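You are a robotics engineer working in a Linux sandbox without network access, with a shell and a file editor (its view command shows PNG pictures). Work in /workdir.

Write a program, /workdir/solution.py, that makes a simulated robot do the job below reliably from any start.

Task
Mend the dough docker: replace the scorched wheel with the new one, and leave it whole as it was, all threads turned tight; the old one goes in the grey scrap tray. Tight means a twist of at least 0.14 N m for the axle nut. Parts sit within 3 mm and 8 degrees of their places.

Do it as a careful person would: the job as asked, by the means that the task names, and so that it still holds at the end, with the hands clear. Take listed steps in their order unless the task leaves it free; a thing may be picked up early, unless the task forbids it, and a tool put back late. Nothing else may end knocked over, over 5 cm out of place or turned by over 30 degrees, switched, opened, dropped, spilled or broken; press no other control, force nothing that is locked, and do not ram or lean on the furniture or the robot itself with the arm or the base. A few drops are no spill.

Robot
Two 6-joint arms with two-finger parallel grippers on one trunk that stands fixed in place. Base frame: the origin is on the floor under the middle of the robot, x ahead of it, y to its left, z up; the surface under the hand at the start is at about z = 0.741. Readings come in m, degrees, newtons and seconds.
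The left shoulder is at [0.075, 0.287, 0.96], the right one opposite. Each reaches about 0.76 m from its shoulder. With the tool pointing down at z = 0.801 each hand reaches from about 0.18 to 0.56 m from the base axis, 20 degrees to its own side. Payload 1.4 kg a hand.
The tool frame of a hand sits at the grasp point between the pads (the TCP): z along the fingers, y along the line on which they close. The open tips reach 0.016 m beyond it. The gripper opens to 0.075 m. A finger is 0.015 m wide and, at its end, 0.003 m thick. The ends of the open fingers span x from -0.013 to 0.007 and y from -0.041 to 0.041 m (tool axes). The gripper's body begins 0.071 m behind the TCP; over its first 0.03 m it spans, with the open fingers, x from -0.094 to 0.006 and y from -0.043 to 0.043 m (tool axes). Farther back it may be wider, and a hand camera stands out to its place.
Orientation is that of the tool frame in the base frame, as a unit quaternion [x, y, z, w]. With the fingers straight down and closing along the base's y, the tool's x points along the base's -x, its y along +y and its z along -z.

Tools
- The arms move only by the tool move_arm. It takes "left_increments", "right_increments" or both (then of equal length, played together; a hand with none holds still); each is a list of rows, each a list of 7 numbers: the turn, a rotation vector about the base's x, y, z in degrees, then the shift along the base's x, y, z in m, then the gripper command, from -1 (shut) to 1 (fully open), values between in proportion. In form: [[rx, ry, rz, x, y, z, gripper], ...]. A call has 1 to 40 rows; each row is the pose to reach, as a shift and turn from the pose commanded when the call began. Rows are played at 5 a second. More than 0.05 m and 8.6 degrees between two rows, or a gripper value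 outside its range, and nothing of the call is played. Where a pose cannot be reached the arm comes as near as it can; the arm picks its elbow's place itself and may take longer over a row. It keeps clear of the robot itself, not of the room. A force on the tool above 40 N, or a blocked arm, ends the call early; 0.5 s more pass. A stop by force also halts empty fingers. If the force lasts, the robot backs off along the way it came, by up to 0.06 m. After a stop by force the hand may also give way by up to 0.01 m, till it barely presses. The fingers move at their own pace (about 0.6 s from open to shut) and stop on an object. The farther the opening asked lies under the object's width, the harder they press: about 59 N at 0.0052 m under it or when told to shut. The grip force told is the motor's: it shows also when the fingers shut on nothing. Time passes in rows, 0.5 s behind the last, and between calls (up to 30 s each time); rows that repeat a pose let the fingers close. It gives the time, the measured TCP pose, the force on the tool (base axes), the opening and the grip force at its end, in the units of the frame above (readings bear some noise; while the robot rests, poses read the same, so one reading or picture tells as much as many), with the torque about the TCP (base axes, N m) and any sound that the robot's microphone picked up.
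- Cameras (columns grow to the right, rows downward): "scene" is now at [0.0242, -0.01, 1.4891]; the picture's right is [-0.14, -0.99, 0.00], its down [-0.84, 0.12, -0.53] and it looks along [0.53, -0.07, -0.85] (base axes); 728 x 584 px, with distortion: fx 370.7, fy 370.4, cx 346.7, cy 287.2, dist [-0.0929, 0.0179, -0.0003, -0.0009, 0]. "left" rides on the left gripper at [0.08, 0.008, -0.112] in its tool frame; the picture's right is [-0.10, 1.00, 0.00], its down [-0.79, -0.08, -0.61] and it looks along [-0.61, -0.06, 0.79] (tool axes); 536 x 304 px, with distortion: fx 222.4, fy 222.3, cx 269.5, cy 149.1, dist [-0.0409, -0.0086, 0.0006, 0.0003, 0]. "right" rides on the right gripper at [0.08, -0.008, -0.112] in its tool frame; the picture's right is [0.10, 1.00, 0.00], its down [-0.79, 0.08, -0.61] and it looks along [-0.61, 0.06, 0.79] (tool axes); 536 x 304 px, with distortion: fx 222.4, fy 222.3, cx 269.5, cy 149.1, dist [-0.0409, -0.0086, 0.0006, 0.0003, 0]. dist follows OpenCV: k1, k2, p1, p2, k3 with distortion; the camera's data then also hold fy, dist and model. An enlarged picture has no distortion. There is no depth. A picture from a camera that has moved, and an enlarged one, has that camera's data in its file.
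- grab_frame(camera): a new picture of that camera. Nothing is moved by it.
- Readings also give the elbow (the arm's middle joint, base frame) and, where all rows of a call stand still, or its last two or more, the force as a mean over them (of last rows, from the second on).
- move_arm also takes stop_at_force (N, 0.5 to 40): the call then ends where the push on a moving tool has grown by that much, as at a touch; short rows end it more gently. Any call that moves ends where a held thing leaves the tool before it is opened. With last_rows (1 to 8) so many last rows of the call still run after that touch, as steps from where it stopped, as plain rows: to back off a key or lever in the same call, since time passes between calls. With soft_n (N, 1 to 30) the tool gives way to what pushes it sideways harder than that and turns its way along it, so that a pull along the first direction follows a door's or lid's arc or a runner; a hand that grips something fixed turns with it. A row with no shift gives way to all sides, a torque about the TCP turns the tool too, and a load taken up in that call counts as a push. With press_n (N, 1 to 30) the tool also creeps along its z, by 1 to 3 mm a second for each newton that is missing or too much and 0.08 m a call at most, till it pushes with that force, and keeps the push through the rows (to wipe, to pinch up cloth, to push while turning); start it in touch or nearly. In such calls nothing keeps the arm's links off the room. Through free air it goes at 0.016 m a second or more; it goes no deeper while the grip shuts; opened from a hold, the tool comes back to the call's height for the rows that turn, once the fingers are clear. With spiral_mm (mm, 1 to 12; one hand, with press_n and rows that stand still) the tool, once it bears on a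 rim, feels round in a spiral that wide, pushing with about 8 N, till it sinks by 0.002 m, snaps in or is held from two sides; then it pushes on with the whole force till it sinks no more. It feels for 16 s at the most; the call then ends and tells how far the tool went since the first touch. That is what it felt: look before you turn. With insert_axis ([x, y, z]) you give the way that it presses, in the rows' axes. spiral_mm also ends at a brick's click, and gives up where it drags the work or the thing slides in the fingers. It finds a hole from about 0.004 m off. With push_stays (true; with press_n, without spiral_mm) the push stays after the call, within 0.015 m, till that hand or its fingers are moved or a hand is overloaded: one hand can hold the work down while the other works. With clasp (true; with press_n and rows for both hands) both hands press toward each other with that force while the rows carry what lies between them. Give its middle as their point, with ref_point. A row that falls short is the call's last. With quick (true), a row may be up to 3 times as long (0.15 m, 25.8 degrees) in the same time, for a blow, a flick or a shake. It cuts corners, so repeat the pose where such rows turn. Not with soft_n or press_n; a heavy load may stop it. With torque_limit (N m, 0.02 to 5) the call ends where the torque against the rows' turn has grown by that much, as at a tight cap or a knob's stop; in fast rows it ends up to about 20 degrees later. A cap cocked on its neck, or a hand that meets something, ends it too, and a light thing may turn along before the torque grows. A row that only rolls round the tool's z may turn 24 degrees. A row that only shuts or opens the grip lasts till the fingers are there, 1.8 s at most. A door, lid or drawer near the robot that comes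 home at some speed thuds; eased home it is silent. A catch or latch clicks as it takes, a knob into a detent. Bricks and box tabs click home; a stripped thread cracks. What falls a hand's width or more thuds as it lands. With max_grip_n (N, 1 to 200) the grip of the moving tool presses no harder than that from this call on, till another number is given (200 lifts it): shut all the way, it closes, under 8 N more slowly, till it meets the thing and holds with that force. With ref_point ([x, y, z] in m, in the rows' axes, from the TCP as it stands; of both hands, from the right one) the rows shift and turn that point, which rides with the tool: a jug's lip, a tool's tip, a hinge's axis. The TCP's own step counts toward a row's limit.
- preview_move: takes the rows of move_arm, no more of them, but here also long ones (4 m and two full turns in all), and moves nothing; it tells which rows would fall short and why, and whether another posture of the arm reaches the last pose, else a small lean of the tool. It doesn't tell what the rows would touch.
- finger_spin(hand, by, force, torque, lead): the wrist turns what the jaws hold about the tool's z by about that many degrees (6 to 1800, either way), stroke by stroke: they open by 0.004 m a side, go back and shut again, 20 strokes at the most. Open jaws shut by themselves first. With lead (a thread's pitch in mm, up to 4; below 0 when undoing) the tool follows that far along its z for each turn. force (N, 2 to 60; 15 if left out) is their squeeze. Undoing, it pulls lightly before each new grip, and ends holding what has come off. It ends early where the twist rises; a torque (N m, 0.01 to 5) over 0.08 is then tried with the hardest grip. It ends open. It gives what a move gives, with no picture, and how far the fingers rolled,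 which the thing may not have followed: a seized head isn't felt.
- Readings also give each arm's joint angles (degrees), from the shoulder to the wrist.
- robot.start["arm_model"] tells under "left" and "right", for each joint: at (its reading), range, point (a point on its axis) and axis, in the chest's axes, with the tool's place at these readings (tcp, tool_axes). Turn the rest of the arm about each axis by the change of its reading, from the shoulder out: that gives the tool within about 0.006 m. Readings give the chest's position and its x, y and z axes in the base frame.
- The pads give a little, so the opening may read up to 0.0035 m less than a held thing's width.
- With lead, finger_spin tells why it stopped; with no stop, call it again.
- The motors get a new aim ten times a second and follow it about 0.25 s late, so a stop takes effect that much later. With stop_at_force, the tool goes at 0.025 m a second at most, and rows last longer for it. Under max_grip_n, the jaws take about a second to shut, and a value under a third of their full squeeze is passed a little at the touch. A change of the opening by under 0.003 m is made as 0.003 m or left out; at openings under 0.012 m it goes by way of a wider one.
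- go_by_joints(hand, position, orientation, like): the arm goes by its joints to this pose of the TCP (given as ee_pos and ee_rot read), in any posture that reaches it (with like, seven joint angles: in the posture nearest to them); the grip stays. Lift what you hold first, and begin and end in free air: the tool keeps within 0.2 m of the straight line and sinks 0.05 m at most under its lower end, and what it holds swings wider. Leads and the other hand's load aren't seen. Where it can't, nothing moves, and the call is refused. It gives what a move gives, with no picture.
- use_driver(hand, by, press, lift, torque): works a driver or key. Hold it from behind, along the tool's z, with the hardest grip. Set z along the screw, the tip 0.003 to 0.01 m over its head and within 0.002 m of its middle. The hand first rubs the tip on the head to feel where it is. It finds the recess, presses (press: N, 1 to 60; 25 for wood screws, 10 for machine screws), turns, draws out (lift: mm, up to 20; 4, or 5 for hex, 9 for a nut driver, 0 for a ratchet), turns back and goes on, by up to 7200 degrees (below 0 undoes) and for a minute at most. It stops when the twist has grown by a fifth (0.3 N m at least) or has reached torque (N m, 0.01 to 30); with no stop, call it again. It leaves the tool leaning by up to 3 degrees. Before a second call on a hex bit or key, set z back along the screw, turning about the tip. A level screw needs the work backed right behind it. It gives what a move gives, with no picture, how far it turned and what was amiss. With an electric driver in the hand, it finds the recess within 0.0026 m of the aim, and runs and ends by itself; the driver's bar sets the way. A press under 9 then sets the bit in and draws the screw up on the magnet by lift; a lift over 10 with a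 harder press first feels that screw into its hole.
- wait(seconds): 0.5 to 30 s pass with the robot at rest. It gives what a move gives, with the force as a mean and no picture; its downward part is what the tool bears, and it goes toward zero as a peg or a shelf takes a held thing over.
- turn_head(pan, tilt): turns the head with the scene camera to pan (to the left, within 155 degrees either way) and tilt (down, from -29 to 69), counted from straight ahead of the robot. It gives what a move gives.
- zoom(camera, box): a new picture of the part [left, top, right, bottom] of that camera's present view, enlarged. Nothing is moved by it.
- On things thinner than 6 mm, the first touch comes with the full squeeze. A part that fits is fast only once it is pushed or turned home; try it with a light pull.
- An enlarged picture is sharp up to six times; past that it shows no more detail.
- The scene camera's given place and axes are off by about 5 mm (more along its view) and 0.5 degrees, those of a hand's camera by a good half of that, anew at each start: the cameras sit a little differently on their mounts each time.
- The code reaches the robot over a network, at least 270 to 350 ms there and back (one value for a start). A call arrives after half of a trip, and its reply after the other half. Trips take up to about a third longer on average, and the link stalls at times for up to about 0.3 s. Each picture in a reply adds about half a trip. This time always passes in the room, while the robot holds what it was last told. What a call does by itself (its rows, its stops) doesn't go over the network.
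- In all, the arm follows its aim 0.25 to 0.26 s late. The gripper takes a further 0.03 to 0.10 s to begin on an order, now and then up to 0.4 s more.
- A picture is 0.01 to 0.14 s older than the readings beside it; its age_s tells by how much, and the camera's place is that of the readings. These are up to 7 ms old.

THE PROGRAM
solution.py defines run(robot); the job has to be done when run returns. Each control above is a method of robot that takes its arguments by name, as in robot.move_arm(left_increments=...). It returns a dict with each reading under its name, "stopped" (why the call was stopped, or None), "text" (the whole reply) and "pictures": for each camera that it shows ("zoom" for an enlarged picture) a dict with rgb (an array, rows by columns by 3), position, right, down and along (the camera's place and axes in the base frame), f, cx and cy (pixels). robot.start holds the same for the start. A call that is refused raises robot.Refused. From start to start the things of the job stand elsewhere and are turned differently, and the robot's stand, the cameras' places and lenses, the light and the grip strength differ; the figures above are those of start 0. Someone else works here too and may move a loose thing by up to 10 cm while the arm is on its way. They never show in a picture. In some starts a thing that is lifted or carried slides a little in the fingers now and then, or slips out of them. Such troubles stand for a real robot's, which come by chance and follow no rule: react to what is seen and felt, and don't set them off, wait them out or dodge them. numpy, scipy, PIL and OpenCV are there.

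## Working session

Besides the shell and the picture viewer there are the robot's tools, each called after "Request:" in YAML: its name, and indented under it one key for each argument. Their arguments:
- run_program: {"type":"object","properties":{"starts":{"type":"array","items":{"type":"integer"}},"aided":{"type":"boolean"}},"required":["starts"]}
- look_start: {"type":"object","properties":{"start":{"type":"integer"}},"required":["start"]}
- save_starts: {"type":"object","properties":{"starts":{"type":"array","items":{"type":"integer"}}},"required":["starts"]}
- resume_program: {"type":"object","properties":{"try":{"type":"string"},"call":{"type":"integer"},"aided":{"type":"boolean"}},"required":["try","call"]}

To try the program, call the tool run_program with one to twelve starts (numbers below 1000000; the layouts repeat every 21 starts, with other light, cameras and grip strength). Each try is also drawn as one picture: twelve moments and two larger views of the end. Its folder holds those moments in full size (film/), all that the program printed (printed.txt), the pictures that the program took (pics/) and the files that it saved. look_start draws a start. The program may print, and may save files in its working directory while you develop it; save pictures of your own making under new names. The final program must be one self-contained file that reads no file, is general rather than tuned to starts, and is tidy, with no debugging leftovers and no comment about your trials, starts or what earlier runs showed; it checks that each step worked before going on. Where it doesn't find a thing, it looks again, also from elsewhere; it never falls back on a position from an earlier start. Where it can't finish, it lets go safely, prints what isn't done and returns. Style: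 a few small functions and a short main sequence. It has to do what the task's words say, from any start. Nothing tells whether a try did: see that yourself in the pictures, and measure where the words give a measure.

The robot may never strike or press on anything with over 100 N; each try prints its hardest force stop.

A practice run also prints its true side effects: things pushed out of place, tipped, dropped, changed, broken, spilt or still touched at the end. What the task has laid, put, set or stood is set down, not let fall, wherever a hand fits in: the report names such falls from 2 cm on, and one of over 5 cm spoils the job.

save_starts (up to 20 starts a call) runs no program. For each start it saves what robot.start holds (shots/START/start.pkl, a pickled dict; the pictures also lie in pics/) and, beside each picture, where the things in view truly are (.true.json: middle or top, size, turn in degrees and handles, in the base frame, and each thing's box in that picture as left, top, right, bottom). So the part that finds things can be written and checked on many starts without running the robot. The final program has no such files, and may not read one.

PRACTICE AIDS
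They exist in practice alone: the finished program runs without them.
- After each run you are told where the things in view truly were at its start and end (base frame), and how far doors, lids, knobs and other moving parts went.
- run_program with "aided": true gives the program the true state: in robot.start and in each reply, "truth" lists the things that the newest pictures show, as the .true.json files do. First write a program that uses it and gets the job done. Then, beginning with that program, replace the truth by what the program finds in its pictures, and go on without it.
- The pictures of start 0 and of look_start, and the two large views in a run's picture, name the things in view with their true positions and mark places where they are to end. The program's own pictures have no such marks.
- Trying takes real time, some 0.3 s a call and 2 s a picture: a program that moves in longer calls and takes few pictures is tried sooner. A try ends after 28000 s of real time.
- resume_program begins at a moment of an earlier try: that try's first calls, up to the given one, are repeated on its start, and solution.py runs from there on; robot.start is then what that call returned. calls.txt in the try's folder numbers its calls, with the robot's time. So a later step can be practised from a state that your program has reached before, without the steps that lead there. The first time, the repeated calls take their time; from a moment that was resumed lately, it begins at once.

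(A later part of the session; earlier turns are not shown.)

```bash
cd /workdir/dev && wc -l src/*.py harness.py && cat src/a_vision.py
```

```text
  321 src/a_vision.py
  180 src/b_arm.py
  172 src/c_bench.py
  222 src/d_find.py
  313 src/e_work.py
  101 harness.py
 1309 total
"""Mend the dough docker: strip its axle down to the scorched wheel, put that in the scrap tray,
build the stack up again on the new wheel and tighten the nut.

Things are found by fitting their outlines to the edges in pictures: roughly with the scene
camera, then closely with a hand camera just before they are touched.
"""
from collections import namedtuple

import cv2
import numpy as np
from scipy.spatial import cKDTree
from scipy.spatial.transform import Rotation

MM = 1e-3
UP = np.array([0., 0., 1.])
EYE = np.eye(3)
norm = np.linalg.norm


class Snag(Exception):
    """A step did not work out."""


# ---------------------------------------------------------------- geometry

def unit(v):
    return v / norm(v, axis=-1, keepdims=True)


def turn(vector):
    """Rotation matrix of a rotation vector in degrees."""
    return Rotation.from_rotvec(np.radians(vector)).as_matrix()


def turn_vector(R):
    return np.degrees(Rotation.from_matrix(R).as_rotvec())


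def righting(axis):
    """The shortest turn that sets an axis upright."""
    return Rotation.align_vectors([UP], [axis])[0].as_matrix()


def bearing(v):
    return np.degrees(np.arctan2(v[1], v[0]))


def wrap(angle, period):
    return (angle + period / 2) % period - period / 2


def at_height(p, z):
    return np.array([p[0], p[1], z])


def grid(xs, ys, z):
    x, y = np.meshgrid(xs, ys, indexing='ij')
    return np.dstack([x, y, np.full(x.shape, z)])


# ---------------------------------------------------------------- shapes, in mm about each thing's origin

def rectangle(x0, x1, y, z, corner):
    return [line for side in (-y, y) for line in [[(x0 + corner, side, z), (x1 - corner, side, z)]]] + \
           [[(x, corner - y, z), (x, y - corner, z)] for x in (x0, x1)]


# size: radius of a ball that holds it; fold: its symmetry about z; tubes: solid (inner r, outer r, z, z);
# rings: edges (r, z, depth of lobes); cones: (end, end, r, r); lines: straight edges.
Shape = namedtuple('Shape', 'size fold tubes rings cones lines', defaults=((), (), (), ()))
SPIKES = [((18 * np.cos(a), 18 * np.sin(a), z), (26.8 * np.cos(a), 26.8 * np.sin(a), z), 2.6, 1.2)
          for a in np.arange(12) * np.pi / 6 for z in (-3, 3)]
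SHAPES = {
    'wheel': Shape(28, 12, [(6, 17.8, -6, 6)], [(17.66, 6, 0), (17.66, -6, 0), (7, 6, 0), (6, 5, 0)],
                   [((0, 0, -6), (0, 0, 6), 17.8, 17.8)] + SPIKES),
    'spacer': Shape(14, 0, [(6, 12.3, -6, 6)], [(12.16, 6, 0), (12.16, -6, 0), (7, 6, 0), (6, 5, 0)],
                    [((0, 0, -6), (0, 0, 6), 12.3, 12.3)]),
    'nut': Shape(18, 10, [(4.5, 14.5, -2.8, 9), (4.5, 8, -8.4, -2.8)],
                 [(5.4, 9, 0), (14.96, 9, .64), (14.96, -2.8, .64), (8, -8.4, 0)],
                 [((0, 0, -2.8), (0, 0, 9), 15.44, 15.44), ((0, 0, -8.4), (0, 0, -2.8), 8, 8)]),
    'axle': Shape(90, 12, [(-1, 5.3, -150, -13.7), (-1, 3.9, -13.7, 0)], [(3.07, 0, 0), (5.14, -13.7, 0)],
                  [((0, 0, -150), (0, 0, -15), 5.34, 5.34), ((0, 0, -13), (0, 0, -1.5), 3.9, 3.9)]),
    'finger': Shape(45, 0, lines=[[(-21, 0, -4), (-16.9, 0, 3.8), (-5.6, 0, 16), (6, 0, 16), (6, 2.7, 16),
                                   (5.7, 7.3, -9)]]),
    'tray': Shape(95, 2, lines=rectangle(-75, 75, 55, 30, 10) + rectangle(-71.5, 71.5, 51.5, 30, 8)
                  + rectangle(-75, 75, 55, 1, 10) + rectangle(-71.5, 71.5, 51.5, 4, 8)),
    'jig': Shape(200, 1, cones=[((92, 0, 91), (194, 0, 91), 12.3, 12.3)], lines=rectangle(-48, 199, 39, 11, 4)),
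}


def inside(kind, x, y, z):
    """Which of the points lie within a shape."""
    if kind == 'finger':
        back = 16 - z
        return ((y > .3) & (y < 2.4 + .18 * back + .5 * np.maximum(back - 26, 0)) & (back > .3)
                & (x < 5.7) & (x > -5.3 - np.minimum(.92 * back, 4.6 + .55 * back)))
    if kind == 'tray':
        return (abs(np.maximum(abs(x) - 73.2, abs(y) - 53.2)) < 1.7) & (abs(z - 15) < 14.5)
    r = np.hypot(x, y)
    hit = np.zeros(r.shape, bool)
    for inner, outer, low, high in SHAPES[kind].tubes:
        hit |= (r > inner + .2) & (r < outer - .3) & (z > low + .2) & (z < high - .2)
    if kind == 'wheel':
        a = wrap(np.arctan2(y, x), np.pi / 6)
        out = r * np.cos(a)
        hit |= (out > 17) & (out < 26.6) & (np.hypot(r * np.sin(a), abs(z) - 3) < 2.35 - .16 * (out - 18))
    return hit


def line_points(a, b, spacing):
    count = max(2, int(norm(b - a) / spacing))
    return a + (np.arange(count)[:, None] + .5) / count * (b - a), np.tile(b - a, (count, 1))


def ring_points(r, z, lobes):
    a = np.linspace(0, 2 * np.pi, int(r * 5), endpoint=False)[:, None]
    out, round_ = np.hstack([np.cos(a), np.sin(a), 0 * a]), np.hstack([-np.sin(a), np.cos(a), 0 * a])
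    radius = r + lobes * np.cos(10 * a)
    return out * radius + z * UP, round_ * radius - out * 10 * lobes * np.sin(10 * a)


def cone_points(a, b, ra, rb, eye):
    """The two flanks of a cone as seen from the eye."""
    a, b = np.array(a, float), np.array(b, float)
    axis = unit(b - a)
    along = (eye - a) @ axis
    across = eye - a - along * axis
    c = (ra + along * (rb - ra) / norm(b - a)) / norm(across)
    if abs(c) > .9:
        return []
    front, side = c * unit(across), np.sqrt(1 - c * c) * np.cross(axis, unit(across))
    return [line_points(a + ra * u, b + rb * u, 1.3) for u in (front - side, front + side)]


class Thing(namedtuple('Thing', 'kind p R', defaults=(EYE,))):
    """A shape at position p with axes R."""

    def moved(self, shift=0, by=EYE, about=0):
        return Thing(self.kind, about + by @ (self.p - about) + shift, by @ self.R)

    def outline(self, eye):
        """Points on its edges and their directions."""
        shape = SHAPES[self.kind]
        pieces = [ring_points(*ring) for ring in shape.rings]
        for cone in shape.cones:
            pieces += cone_points(*cone, (eye - self.p) @ self.R / MM)
        for line in map(np.array, shape.lines):
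            pieces += [line_points(a, b, shape.size / 70) for a, b in zip(line, line[1:])]
        points, directions = map(np.vstack, zip(*pieces))
        return self.p + points * MM @ self.R.T, unit(directions) @ self.R.T

    def hides(self, points, eye):
        """Which of the points it hides from the eye."""
        size = SHAPES[self.kind].size
        start, ray = (points - self.p) @ self.R / MM, unit(eye - points) @ self.R
        nearest = -(start * ray).sum(1)
        hit = (norm(start + nearest[:, None] * ray, axis=1) < size) & (nearest > -size)
        t = np.linspace(np.maximum(.7, nearest[hit] - size), np.maximum(1., nearest[hit] + size), 16 + size)
        hit[hit] = inside(self.kind, *np.moveaxis(start[hit] + t[..., None] * ray[hit], -1, 0)).any(0)
        return hit


# ---------------------------------------------------------------- fitting shapes to pictures

def project(pic, points):
    d = points - pic['position']
    depth = np.maximum(d @ pic['along'], 1e-3)
    return np.stack([pic['f'] * (d @ pic['right']) / depth + pic['cx'],
                     pic['f'] * (d @ pic['down']) / depth + pic['cy']], -1)


def in_view(pic, points, margin=3):
    uv = project(pic, points)
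    return ((uv > margin) & (uv < np.array(pic['rgb'].shape[1::-1]) - 1 - margin)).all(-1)


def pixels_per_mm(pic, p):
    return pic['f'] * MM / max(.01, (p - pic['position']) @ pic['along'])


def zoom_box(pic, points):
    """The part of a camera's view that holds the points."""
    uv, size = project(pic, points), np.array(pic['rgb'].shape[1::-1])
    low = np.clip(uv.min(0), 0, size - 40)
    return [int(v) for v in (*low, *np.clip(uv.max(0), low + 40, size))]


def sample(image, uv):
    uv = uv.astype(np.float32)
    return cv2.remap(image, uv[..., 0], uv[..., 1], cv2.INTER_LINEAR)


def edges(pic, blur):
    """Squared colour gradient at each pixel: its doubled direction (two values) and its strength."""
    blur = round(max(.8, float(blur)), 1)
    if ('edges', blur) not in pic:
        image = cv2.GaussianBlur(np.sqrt(pic['rgb'].astype(np.float32) + 4), (0, 0), blur)
        gx, gy = (cv2.Sobel(image, -1, dx, 1 - dx) * (blur / 8) for dx in (1, 0))
        xx, yy, xy = (gx * gx).sum(2), (gy * gy).sum(2), (gx * gy).sum(2)
        pic['edges', blur] = np.dstack([xx - yy, 2 * xy, xx + yy])
    return pic['edges', blur]


def visible_outline(pic, things, others=()):
    points, directions = map(np.vstack, zip(*(thing.outline(pic['position']) for thing in things)))
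    shown = in_view(pic, points)
    for thing in (*things, *others):
        shown[shown] = ~thing.hides(points[shown], pic['position'])
    return points[shown], directions[shown]


def normals(pic, points, directions):
    """Pixels of outline points, the outline's normals there, and these with their angle doubled."""
    uv = project(pic, points)
    ny, nx = (unit(project(pic, points + 1e-4 * directions) - uv) * [1, -1]).T
    return uv, np.c_[nx, ny], np.c_[nx * nx - ny * ny, 2 * nx * ny]


def search(pic, things, reach, depths=(0,), phases=(0,), others=(), coarse=.6):
    """Slide the things' outline over the picture; the best agreement (up to 1) and where it is."""
    middle = things[0].p
    view, scale = unit(middle - pic['position']), pixels_per_mm(pic, middle)
    step = round(max(1, scale * coarse), 1)
    if ('slide', step) not in pic:
        field = edges(pic, scale * coarse * .75)
        field = field[..., :2] / (field[..., 2:] + np.float32(.12 ** 2))
        pic['slide', step] = cv2.resize(field, None, fx=1 / step, fy=1 / step, interpolation=cv2.INTER_AREA)
    n = int(reach / MM * scale / step)
    field = np.pad(pic['slide', step], ((n, n + 2), (n, n + 2), (0, 0)))
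    best = 0, things
    for phase in phases:
        turned = [thing.moved(0, turn(things[0].R[:, 2] * phase), middle) for thing in things]
        points, directions = visible_outline(pic, turned, others)
        for depth in depths:
            shown = in_view(pic, points + view * depth)
            if shown.sum() < 40:
                continue
            uv, _, doubled = normals(pic, points[shown] + view * depth, directions[shown])
            cells = np.round((uv + .5) / step - .5).astype(int)
            (left, top), (right, bottom) = cells.min(0), cells.max(0) + 1
            template = np.zeros((bottom - top, right - left, 2), np.float32)
            np.add.at(template, (cells[:, 1] - top, cells[:, 0] - left), doubled / len(points))
            scores = cv2.matchTemplate(field[top:bottom + 2 * n, left:right + 2 * n], template, cv2.TM_CCORR)
            _, score, _, (i, j) = cv2.minMaxLoc(scores)
            if score > best[0]:
                slide = ((i - n) * pic['right'] + (j - n) * pic['down']) * step
                shift = view * depth + slide * MM / pixels_per_mm(pic, middle + view * depth)
                best = score, [thing.moved(shift) for thing in turned]
    return best


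def nearest_edges(pic, uv, normal, doubled, width):
    """How far along each normal the nearest edge lies (pixels), and how sure that is."""
    offsets = np.arange(-max(2, width), max(2, width) + .01, .5)
    field = sample(edges(pic, width * .3), uv[:, None] + normal[:, None] * offsets[:, None])
    strength = np.sqrt(np.maximum((field[..., :2] * doubled[:, None]).sum(2), 0))
    before, here, after = strength[:, :-2], strength[:, 1:-1], strength[:, 2:]
    sure = ((here >= before) & (here > after)) * here / (here + .15) * np.exp(-(offsets[1:-1] / offsets[0]) ** 2)
    exact = offsets[1:-1] + .25 * ((before - after) / np.minimum(before - 2 * here + after, -1e-9)).clip(-1, 1)
    best = np.arange(len(uv)), sure.argmax(1)
    return exact[best], sure[best]


def refine(pic, things, others=(), doubt=(10, 10, 10, 4, 4, 30)):
    """Snap the outline to the edges, within the doubt (mm, degrees); the share that fits, and the things."""
    first, prior = things[0], np.diag(1 / np.array(doubt, float) ** 2)
    for width in (1.8, 1.4, 1., .8, .6, .5):
        _, middle, axes = things[0]
        points, directions = visible_outline(pic, things, others)
        if len(points) < 20:
            return 0, things
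        width *= pixels_per_mm(pic, middle)
        uv, normal, doubled = normals(pic, points, directions)
        offset, sure = nearest_edges(pic, uv, normal, doubled, width)
        moves = [*(EYE * MM), *(np.radians(np.cross(axis, points - middle)) for axis in axes.T)]
        J = np.stack([((project(pic, points + move / 100) - uv) * normal).sum(1) * 100 for move in moves], 1)
        gone = np.r_[(middle - first.p) / MM, turn_vector(axes @ first.R.T) @ axes]
        noise, x = max(.5, .22 * width), np.zeros(6)
        for _ in range(4):
            weight = sure / (1 + ((offset - J @ x) / noise) ** 2) ** 2 / (2 * noise) ** 2
            x = np.linalg.solve(prior + J.T @ (J * weight[:, None]), J.T @ (weight * offset) - prior @ gone)
        things = [thing.moved(x[:3] * MM, turn(axes @ x[3:]), middle) for thing in things]
    return np.mean((sure > .25) & (abs(offset - J @ x) < max(.8, 1.5 * noise))), things


def phases_of(kind):
    """Turns about its axis at which to try a shape."""
    fold = SHAPES[kind].fold
    return np.arange(0, 360 / fold, 6) if fold else (0,)


def colour(pic, thing, radius, z, others=()):
    """Log of the median colour on a circle (mm) about the thing's axis, taken at the spikes' angles."""
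    a = np.arange(12) * np.pi / 6
    points = thing.p + np.vstack([np.c_[r * np.cos(a), r * np.sin(a), 0 * a + z]
                                  for r in (radius - 1, radius, radius + 1)]) * MM @ thing.R.T
    for other in others:
        points = points[~other.hides(points, pic['position'])]
    points = points[in_view(pic, points)]
    if not len(points):
        return np.full(3, np.nan)
    return np.log(np.median(sample(pic['rgb'], project(pic, points)[None])[0], 0) + 4.)


def sweep(pic, kind, z, others=()):
    """Everything at height z that looks like the shape: (agreement, thing), the best first."""
    spacing, coarse = (.09, 2.5) if kind == 'tray' else (.06, .6)
    found = []
    for seed in grid(np.arange(.2, .81, spacing), np.arange(-.48, .55, spacing), z).reshape(-1, 3):
        thing = Thing(kind, seed)
        for reach, least, cover in ((spacing * .6, .2, ()), (.008, .25, others)):
            if not in_view(pic, thing.p, SHAPES[kind].size * pixels_per_mm(pic, thing.p) / 2):
                break
            score, (thing,) = search(pic, [thing], reach, phases=phases_of(kind), others=cover, coarse=coarse)
            ray = thing.p - pic['position']
            thing = thing.moved(ray * (z - thing.p[2]) / ray[2])
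            if score < least:
                break
        else:
            found.append((score, thing))
    return sorted(found, key=lambda entry: -entry[0])
```

```bash
cd /workdir/dev && cat src/b_arm.py src/c_bench.py
```

```text
# ---------------------------------------------------------------- an arm and its camera

# How a part is held: the opening to come with and the width it reads when held (m), the height of the
# grip over the part's origin, how far the fingertips reach below the grip, and its underside (mm).
Hold = namedtuple('Hold', 'gap width rise below base')
HOLDS = {'nut': Hold(.048, .031, 3, 8, 8.4), 'wheel': Hold(.068, .0525, 0, 5, 6), 'spacer': Hold(.039, .0236, 0, 4.5, 6)}
OPEN = .075
SQUEEZE = 25
PITCH = 30      # the fingers lean outward by this much: straight down they do not reach the top of the axle
PITCHES = 0, 15, PITCH, 45
AXES = 'right', 'down', 'along'


def tool_axes(heading, pitch):
    """Fingers down, leaning by the pitch toward the heading."""
    return turn(UP * heading) @ turn([0, -pitch, 0]) @ np.diag([-1., 1., -1.])


def hand_pose(kind, p, heading, pitch):
    """Pose of the tool that holds an upright part at p."""
    hold, R, slant = HOLDS[kind], tool_axes(heading, pitch), np.radians(pitch)
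    pad = np.array([-.5, 0, 16 - (hold.below - 6.5 * np.sin(slant)) / np.cos(slant)])
    return p + (hold.rise * UP - R @ pad) * MM, R


class Arm:
    """Poses are (position, axes) of the tool, with the axes put right by what the camera has seen."""

    def __init__(self, robot, side):
        self.robot, self.side = robot, side
        self.lean, self.mount = EYE, None
        self.held = self.pitch = self.table = None
        self.read(robot.start)
        self.aim, self.gap = (self.p, self.R), OPEN
        pic = robot.start['pictures'][side]
        self.camera = dict(pic, position=(pic['position'] - self.p) @ self.R, **{a: pic[a] @ self.R for a in AXES})
        model, joints = robot.start['arm_model'][side], [0, 1, 3, 4, 5, 6]
        self.model = {key: np.array(model[key], float)[joints] for key in ('at', 'range', 'point', 'axis')}
        self.model['point'] += robot.start['chest position']
        self.model['tool'] = np.add(model['tcp'], robot.start['chest position']), np.transpose(model['tool_axes'])

    def read(self, reply):
        self.p = np.array(reply[self.side + '_ee_pos'])
        self.R = self.lean @ Rotation.from_quat(reply[self.side + '_ee_rot']).as_matrix()
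        self.width = reply[self.side + '_width']
        self.torque = reply[self.side + '_moment'][2]

    def heading(self, p):
        return bearing(p - self.model['point'][0])

    def solve(self, ps, Rs):
        """For many poses: whether the arm reaches each, and where its joints then are."""
        model, (tcp, tool) = self.model, self.model['tool']
        angles = np.tile(model['at'], (len(ps), 1))
        for _ in range(25):
            R, shift, points, axes = np.tile(EYE, (len(ps), 1, 1)), 0, [], []
            for point, axis, angle in zip(model['point'], unit(model['axis']), (angles - model['at']).T):
                points.append(R @ point + shift)
                axes.append(R @ axis)
                R = R @ turn(np.outer(angle, axis))
                shift = points[-1] - R @ point
            points, axes, end = np.stack(points, 1), np.stack(axes, 1), R @ tcp + shift
            error = np.c_[ps - end, .2 * np.radians(turn_vector(Rs @ (R @ tool).swapaxes(1, 2)))]
            J = np.concatenate([np.cross(axes, end[:, None] - points), .2 * axes], 2)
            step = np.degrees(J @ np.linalg.solve(J.swapaxes(1, 2) @ J + 1e-4 * np.eye(6), error[..., None]))[..., 0]
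            step *= 25 / np.maximum(25, abs(step).max(1, keepdims=True))
            angles = np.clip(angles + step, *(model['range'] + [4, -4]).T)
        return norm(error, axis=1) < MM, points

    def rows(self, poses):
        p0, R0 = self.aim
        rows = [[*turn_vector(R @ R0.T) @ self.lean, *(p - p0), self.gap / OPEN * 2 - 1] for p, R in poses]
        return {self.side + '_increments': np.array(rows).tolist()}

    def can_reach(self, *poses):
        return 'fall short' not in self.robot.preview_move(**self.rows(poses))['text']

    def move(self, *poses, gap=None, step=.025, angle=7, **options):
        """Go straight through the poses; whether the arm got to the last."""
        self.gap = self.gap if gap is None else gap
        path = [self.aim]
        for p, R in poses:
            p0, R0 = path[-1]
            rotation = turn_vector(R @ R0.T)
            count = int(max(norm(p - p0) / step, norm(rotation) / angle) + .999) or 1
            path += [(p0 + t * (p - p0), turn(t * rotation) @ R0) for t in np.arange(1, count + 1) / count]
        for first in range(1, len(path), 40):
            reply = self.robot.move_arm(**self.rows(path[first:first + 40]), **options)
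            self.read(reply)
            self.aim = path[first:first + 40][-1]
            if reply['stopped'] or 'out of reach' in reply['text']:
                self.aim = self.p, self.R
                return False
        return True

    def go(self, *poses, **options):
        if not self.move(*poses, **options):
            raise Snag(f'the {self.side} arm was stopped on its way')

    def aim_for(self, p, R):
        """The command that brings the tool to a pose if it keeps trailing as it does now."""
        return self.aim[0] + p - self.p, R @ self.R.T @ self.aim[1]

    def trim(self):
        """At rest in free air: take over whatever the tool is off its command beyond the usual friction."""
        self.aim = self.p + np.clip(self.aim[0] - self.p, -1.5 * MM, 1.5 * MM), self.aim[1]

    def settle(self, p, R):
        """Come to a pose exactly, and from above, as friction holds a risen arm too low; whether it got down."""
        if self.p[2] > p[2] + .012:
            self.go((p + .006 * UP, R), step=.008)
        self.lower(p, R)
        for _ in range(2):
            if norm((p - self.p)[:2]) > .7 * MM:
                self.go(self.aim_for(at_height(p, self.p[2]), R))
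        return self.p[2] < p[2] + .003

    def lower(self, p, R):
        """Sink toward a pose in short steps; whether it got there without bearing on something."""
        behind = 0
        for _ in range(40):
            if self.p[2] < p[2] + .7 * MM:
                return True
            z = max(p[2], self.p[2] - .004)
            self.go(self.aim_for(at_height(p, z), R))
            behind = max(0, behind + self.p[2] - z)
            if behind > .0035:
                break
        return False

    def rise(self, z, step=.008):
        if z > self.aim[0][2]:
            self.go((at_height(self.aim[0], z), self.aim[1]), step=step)

    def shut(self):
        self.go(self.aim, gap=0, max_grip_n=SQUEEZE)

    def open(self, gap):
        self.held = None
        self.go(self.aim, gap=gap)

    def grips(self, kind):
        return abs(self.width - HOLDS[kind].width) < .004

    def fingers(self):
        return [Thing('finger', self.p + self.R[:, 1] * side * self.width / 2, self.R * [1, side, 1])
                for side in (1, -1)]

    def hold(self, part):
        self.held = part.moved(-self.p).moved(0, self.R.T)

    def in_hand(self):
        return [self.held.moved(self.p, self.R)] if self.held else []

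    def look(self, middle, radius):
        """An enlarged picture of a ball, with the camera's place put right."""
        lens = self.camera['position'] - (0 if self.mount is None else self.mount)
        view = dict(self.camera, position=self.p + self.R @ lens, **{a: self.R @ self.camera[a] for a in AXES})
        box = zoom_box(view, middle + radius * np.array([view['right'], view['down']]).sum(0) * [[1], [-1]])
        pic = self.robot.zoom(camera=self.side, box=box)['pictures']['zoom']
        self.p = pic['position'] - self.lean.T @ self.R @ self.camera['position']
        return dict(pic, position=self.p + self.R @ lens, **{a: self.lean @ pic[a] for a in AXES})

    def calibrate(self):
        """Find from the open fingers in its picture where the camera really sits."""
        pic = self.look(self.p, .032)
        _, fingers = search(pic, self.fingers(), .012, np.arange(-10, 11, 2) * MM)
        fit, fingers = refine(pic, fingers, doubt=(10, 10, 10, .01, .01, .01))
        if fit > .6:
            self.mount = (fingers[0].p - self.fingers()[0].p) @ self.R

    def level(self, pic, thing):
        """Correct the tool's axes, and the picture's, by a thing known to stand upright; the thing, corrected."""
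        tilt = turn_vector(righting(thing.R[:, 2]) @ self.lean) * [1, 1, 0]
        by = turn(tilt * 8 / max(8, norm(tilt))) @ self.lean.T
        self.lean, self.R, self.aim = by @ self.lean, by @ self.R, (self.aim[0], by @ self.aim[1])
        pic.update(position=self.p + by @ (pic['position'] - self.p), **{a: by @ pic[a] for a in AXES})
        return thing.moved(0, by, self.p)


# ---------------------------------------------------------------- what stands where

LEVELS = 11                 # wheels and spacers in turn, from the foot of the axle
AXLE_HEIGHT = .1675         # top of the axle over the table
NUT_TIGHT, NUT_FREE = -.0049, .0026     # the nut's origin over the top of the axle
# Jig, upright, handle and fork as blocks (mm): middle along the frame, half length, half width, height.
DOCKER = [(76, 124, 39, 16), (71, 3, 13, 102), (133, 62, 13, 104), (138, 9, 25, 104)]
# The hand as balls (mm, tool axes): one finger from its pad, and the body with wrist, camera and line of sight.
FINGER = [(x, 3, z, 4) for x, z in ((2, 12), (2, -3), (2, -20), (2, -40), (-4, 12), (-14, 1), (-23, -14), (-34, -32))] + \
         [(-12, 8, -22, 6), (-18, 13, -45, 9), (-50, 6, -50, 8)] + [(x, 14, -66, 12) for x in (-84, -58, -32, -6)]
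BODY = [(x, y, -82, 12) for x in (-84, -58, -32, -6) for y in (-33, 0, 33)] + \
       [(-44, 0, z, 32) for z in (-115, -150, -185)] + \
       [(-100, 0, -195, 38), (84, 0, -115, 26), (45, 0, -128, 12), (55, 0, -85, 10), (30, 0, -50, 10)]
NEW, SCRAP, NUT = 'new wheel', 'scorched wheel', 'axle nut'
Way = namedtuple('Way', 'arm p heading pitch')


def kind_at(level):
    return 'spacer' if level % 2 else 'wheel'


def on_axle(axle, level):
    return Thing(kind_at(level), axle.p - axle.R[:, 2] * (22.5 + 11.9 * (LEVELS - 1 - level)) * MM, axle.R)


def axle_of(part, level):
    return Thing('axle', 2 * part.p - on_axle(part, level).p, part.R)


def nut_on(axle, height):
    return Thing('nut', axle.p + axle.R[:, 2] * height, axle.R)


def block(p, top, yaw=0, length=0, width=0, rounding=0):
    """Something that stands on the table: a rounded rectangle (half sizes) up to a height."""
    return [p[0], p[1], top, np.radians(yaw), length, width, rounding]


def distances(points, blocks):
    """From each point to the nearest block."""
    best = np.ones(points.shape[:-1])
    for x, y, top, yaw, length, width, rounding in blocks:
        dx, dy, over = np.moveaxis(points - [x, y, top], -1, 0)
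        u, v = dx * np.cos(yaw) + dy * np.sin(yaw), dy * np.cos(yaw) - dx * np.sin(yaw)
        aside = np.hypot(np.maximum(abs(u) - length, 0), np.maximum(abs(v) - width, 0)) - rounding
        best = np.minimum(best, np.hypot(np.maximum(aside, 0), np.maximum(over, 0)))
    return best


def hand_balls(gap):
    finger = np.add(FINGER, [0, gap / MM / 2, 0, 0])
    return np.vstack([finger, finger * [1, -1, 1, 1], BODY]) * MM


def roughness(pic, points):
    """Strength of the edges at the points; that of bare table stays under 1."""
    blur = pixels_per_mm(pic, points.reshape(-1, 3).mean(0)) * 1.5
    strength = cv2.dilate(edges(pic, blur)[..., 2], np.ones((int(blur * 4) + 1,) * 2))
    return np.sqrt(sample(strength, project(pic, points))) * in_view(pic, points) / .3


def wall_shade(pic, tray):
    """Brightness of the tray's walls against what lies round it."""
    rim, _ = tray.outline(pic['position'])
    walls, around = rim - .012 * UP, rim + .3 * (rim - tray.p) * [1, 1, 0]
    dark, bright = (np.median(sample(pic['rgb'], project(pic, points)[None])) for points in (walls, around))
    return dark / (bright + 1)


class Bench:
    """What is known of the table: the docker, the tray, the loose parts by name, and other clutter."""

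    def __init__(self, robot):
        self.robot = robot
        self.arms = [Arm(robot, side) for side in ('left', 'right')]
        self.table = .741
        self.arm = self.view = self.axle = self.frame = self.tray = self.scorched = None
        self.count, self.nut = LEVELS, NUT_TIGHT
        self.loose, self.clutter = {}, np.zeros((0, 3))

    @property
    def cruise(self):
        """Height of the tool at which whatever it holds clears the docker."""
        return self.table + AXLE_HEIGHT + .045

    def stack(self):
        """The docker's parts from the top down."""
        nut = [] if self.nut is None else [nut_on(self.axle, self.nut)]
        return nut + [on_axle(self.axle, level) for level in reversed(range(self.count))]

    def blocks(self, but=None):
        along = turn(UP * self.frame)[:, 0]
        blocks = [block(self.axle.p + along * u * MM, self.table + top * MM, self.frame, length * MM, width * MM)
                  for u, length, width, top in DOCKER]
        if but != 'stack':
            blocks.append(block(self.axle.p, self.axle.p[2], rounding=.006))
            blocks += [block(part.p, part.p[2] + .009, rounding=SHAPES[part.kind].size * MM) for part in self.stack()[:3]]
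        blocks += [block(part.p, self.table + .016, rounding=SHAPES[part.kind].size * MM)
                   for name, part in self.loose.items() if name != but]
        if self.tray:
            walls = [((0, 0), .075, .055)] if but != 'tray' else \
                    [wall for s in (1, -1) for wall in (((0, s * .053), .075, .002), ((s * .073, 0), .002, .055))]
            blocks += [block(self.tray.p + self.tray.R[:, :2] @ at, self.table + .03, bearing(self.tray.R[:, 0]), *size)
                       for at, *size in walls]
        return blocks

    def map_clutter(self, pics):
        """Note where the table is not bare although nothing known stands there or hides it."""
        cells = grid(np.arange(.2, .85, .008), np.arange(-.45, .55, .008), self.table)
        cells = cells[np.max([roughness(pic, cells) for pic in pics], 0) > 1]
        ray = pics[0]['position'] - cells
        sight = cells + ray / ray[:, 2:] * np.arange(0, .18, .012)[:, None, None]
        self.clutter = cells[distances(sight, self.blocks()).min(0) > .018]

    def clutter_room(self, points):
        """From each point to the nearest clutter, which may be of any height."""
        if not len(self.clutter):
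            return np.ones(points.shape[:-1])
        return cKDTree(self.clutter[:, :2]).query(points[..., :2], distance_upper_bound=.1)[0]

    def room(self, arm, ways, kind, gap, but):
        """For each way of holding a part: the clearance to known things (below 0 if out of reach) and to clutter."""
        ps, Rs = map(np.array, zip(*(hand_pose(kind, *way[1:]) for way in ways)))
        outward = unit((ps - arm.model['point'][0]) * [1, 1, 0]) * .008
        low, joints = arm.solve(ps + outward, Rs)
        high, _ = arm.solve(np.c_[ps[:, :2], np.full(len(ps), self.cruise)] + outward, Rs)
        balls = hand_balls(gap)
        hand = ps[:, None] + balls[:, :3] @ Rs.swapaxes(1, 2)
        forearm = joints[:, 3, None] + np.linspace(0, 1, 8)[:, None] * (joints[:, 2] - joints[:, 3])[:, None]
        blocks = self.blocks(but)
        known = np.c_[distances(hand, blocks) - balls[:, 3], distances(forearm, blocks) - .04].min(1)
        return np.where(low & high, known, -1), (self.clutter_room(hand) - balls[:, 3]).min(1)

    def best_way(self, ways, kind, gap, but, costs=0, also=None):
        """The way with the most room and the most natural hand that the robot can take, or None."""
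        known, clutter = np.zeros((2, len(ways)))
        for arm in {way.arm for way in ways}:
            own = [i for i, way in enumerate(ways) if way.arm is arm]
            known[own], clutter[own] = self.room(arm, [ways[i] for i in own], kind, gap, but)
        odd = np.array([abs(way.heading - way.arm.heading(way.p)) + 2 * abs(way.pitch - PITCH) for way in ways])
        costs = costs + odd * 1e-3 - 12 * np.minimum(known, .025) - 4 * np.minimum(clutter, .03)
        for i in [i for i in np.argsort(costs) if known[i] > .004][:30]:
            arm, (p, R) = ways[i].arm, hand_pose(kind, *ways[i][1:])
            above = at_height(arm.aim[0], max(self.cruise, arm.aim[0][2])), arm.aim[1]
            if arm.can_reach(above, (at_height(p, self.cruise), R), (p, R)) and (not also or also(ways[i])):
                return ways[i]
        return None

    def way_to_take(self, name, part, arms, pitches):
        ways = [Way(arm, part.p, arm.heading(part.p) + swing, pitch)
                for arm in arms for pitch in pitches for swing in range(-90, 91, 5)]
        return self.best_way(ways, part.kind, HOLDS[part.kind].gap, name)

    def way_to_park(self, arm, kind, near, also=None):
        """A free spot for the part in the hand, as near as may be to a place."""
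        size = SHAPES[kind].size * MM
        spots = grid(np.arange(.26, .62, .02), np.arange(-.36, .5, .02), self.table + HOLDS[kind].base * MM).reshape(-1, 3)
        free = np.minimum(distances(spots, self.blocks()), self.clutter_room(spots)) - size
        spots = spots[free > .04]
        ways = [Way(arm, spot, arm.heading(spot) + swing, arm.pitch) for spot in spots for swing in (0, -25, 25)]
        costs = np.array([norm((way.p - near)[:2]) for way in ways])
        return self.best_way(ways, kind, HOLDS[kind].gap, None, costs, also)

    def way_into_tray(self, arms, pitches):
        offsets = grid(np.arange(-.03, .031, .01), np.arange(-.015, .016, .005), .004 + HOLDS['wheel'].base * MM)
        spots = self.tray.p + offsets.reshape(-1, 3) @ self.tray.R.T
        ways = [Way(arm, spot, arm.heading(spot) + swing, pitch)
                for arm in arms for pitch in pitches for spot in spots for swing in range(-60, 61, 10)]
        costs = np.array([3 * norm(way.p - self.tray.p) for way in ways])
        return self.best_way(ways, 'wheel', .06, 'tray', costs)
```

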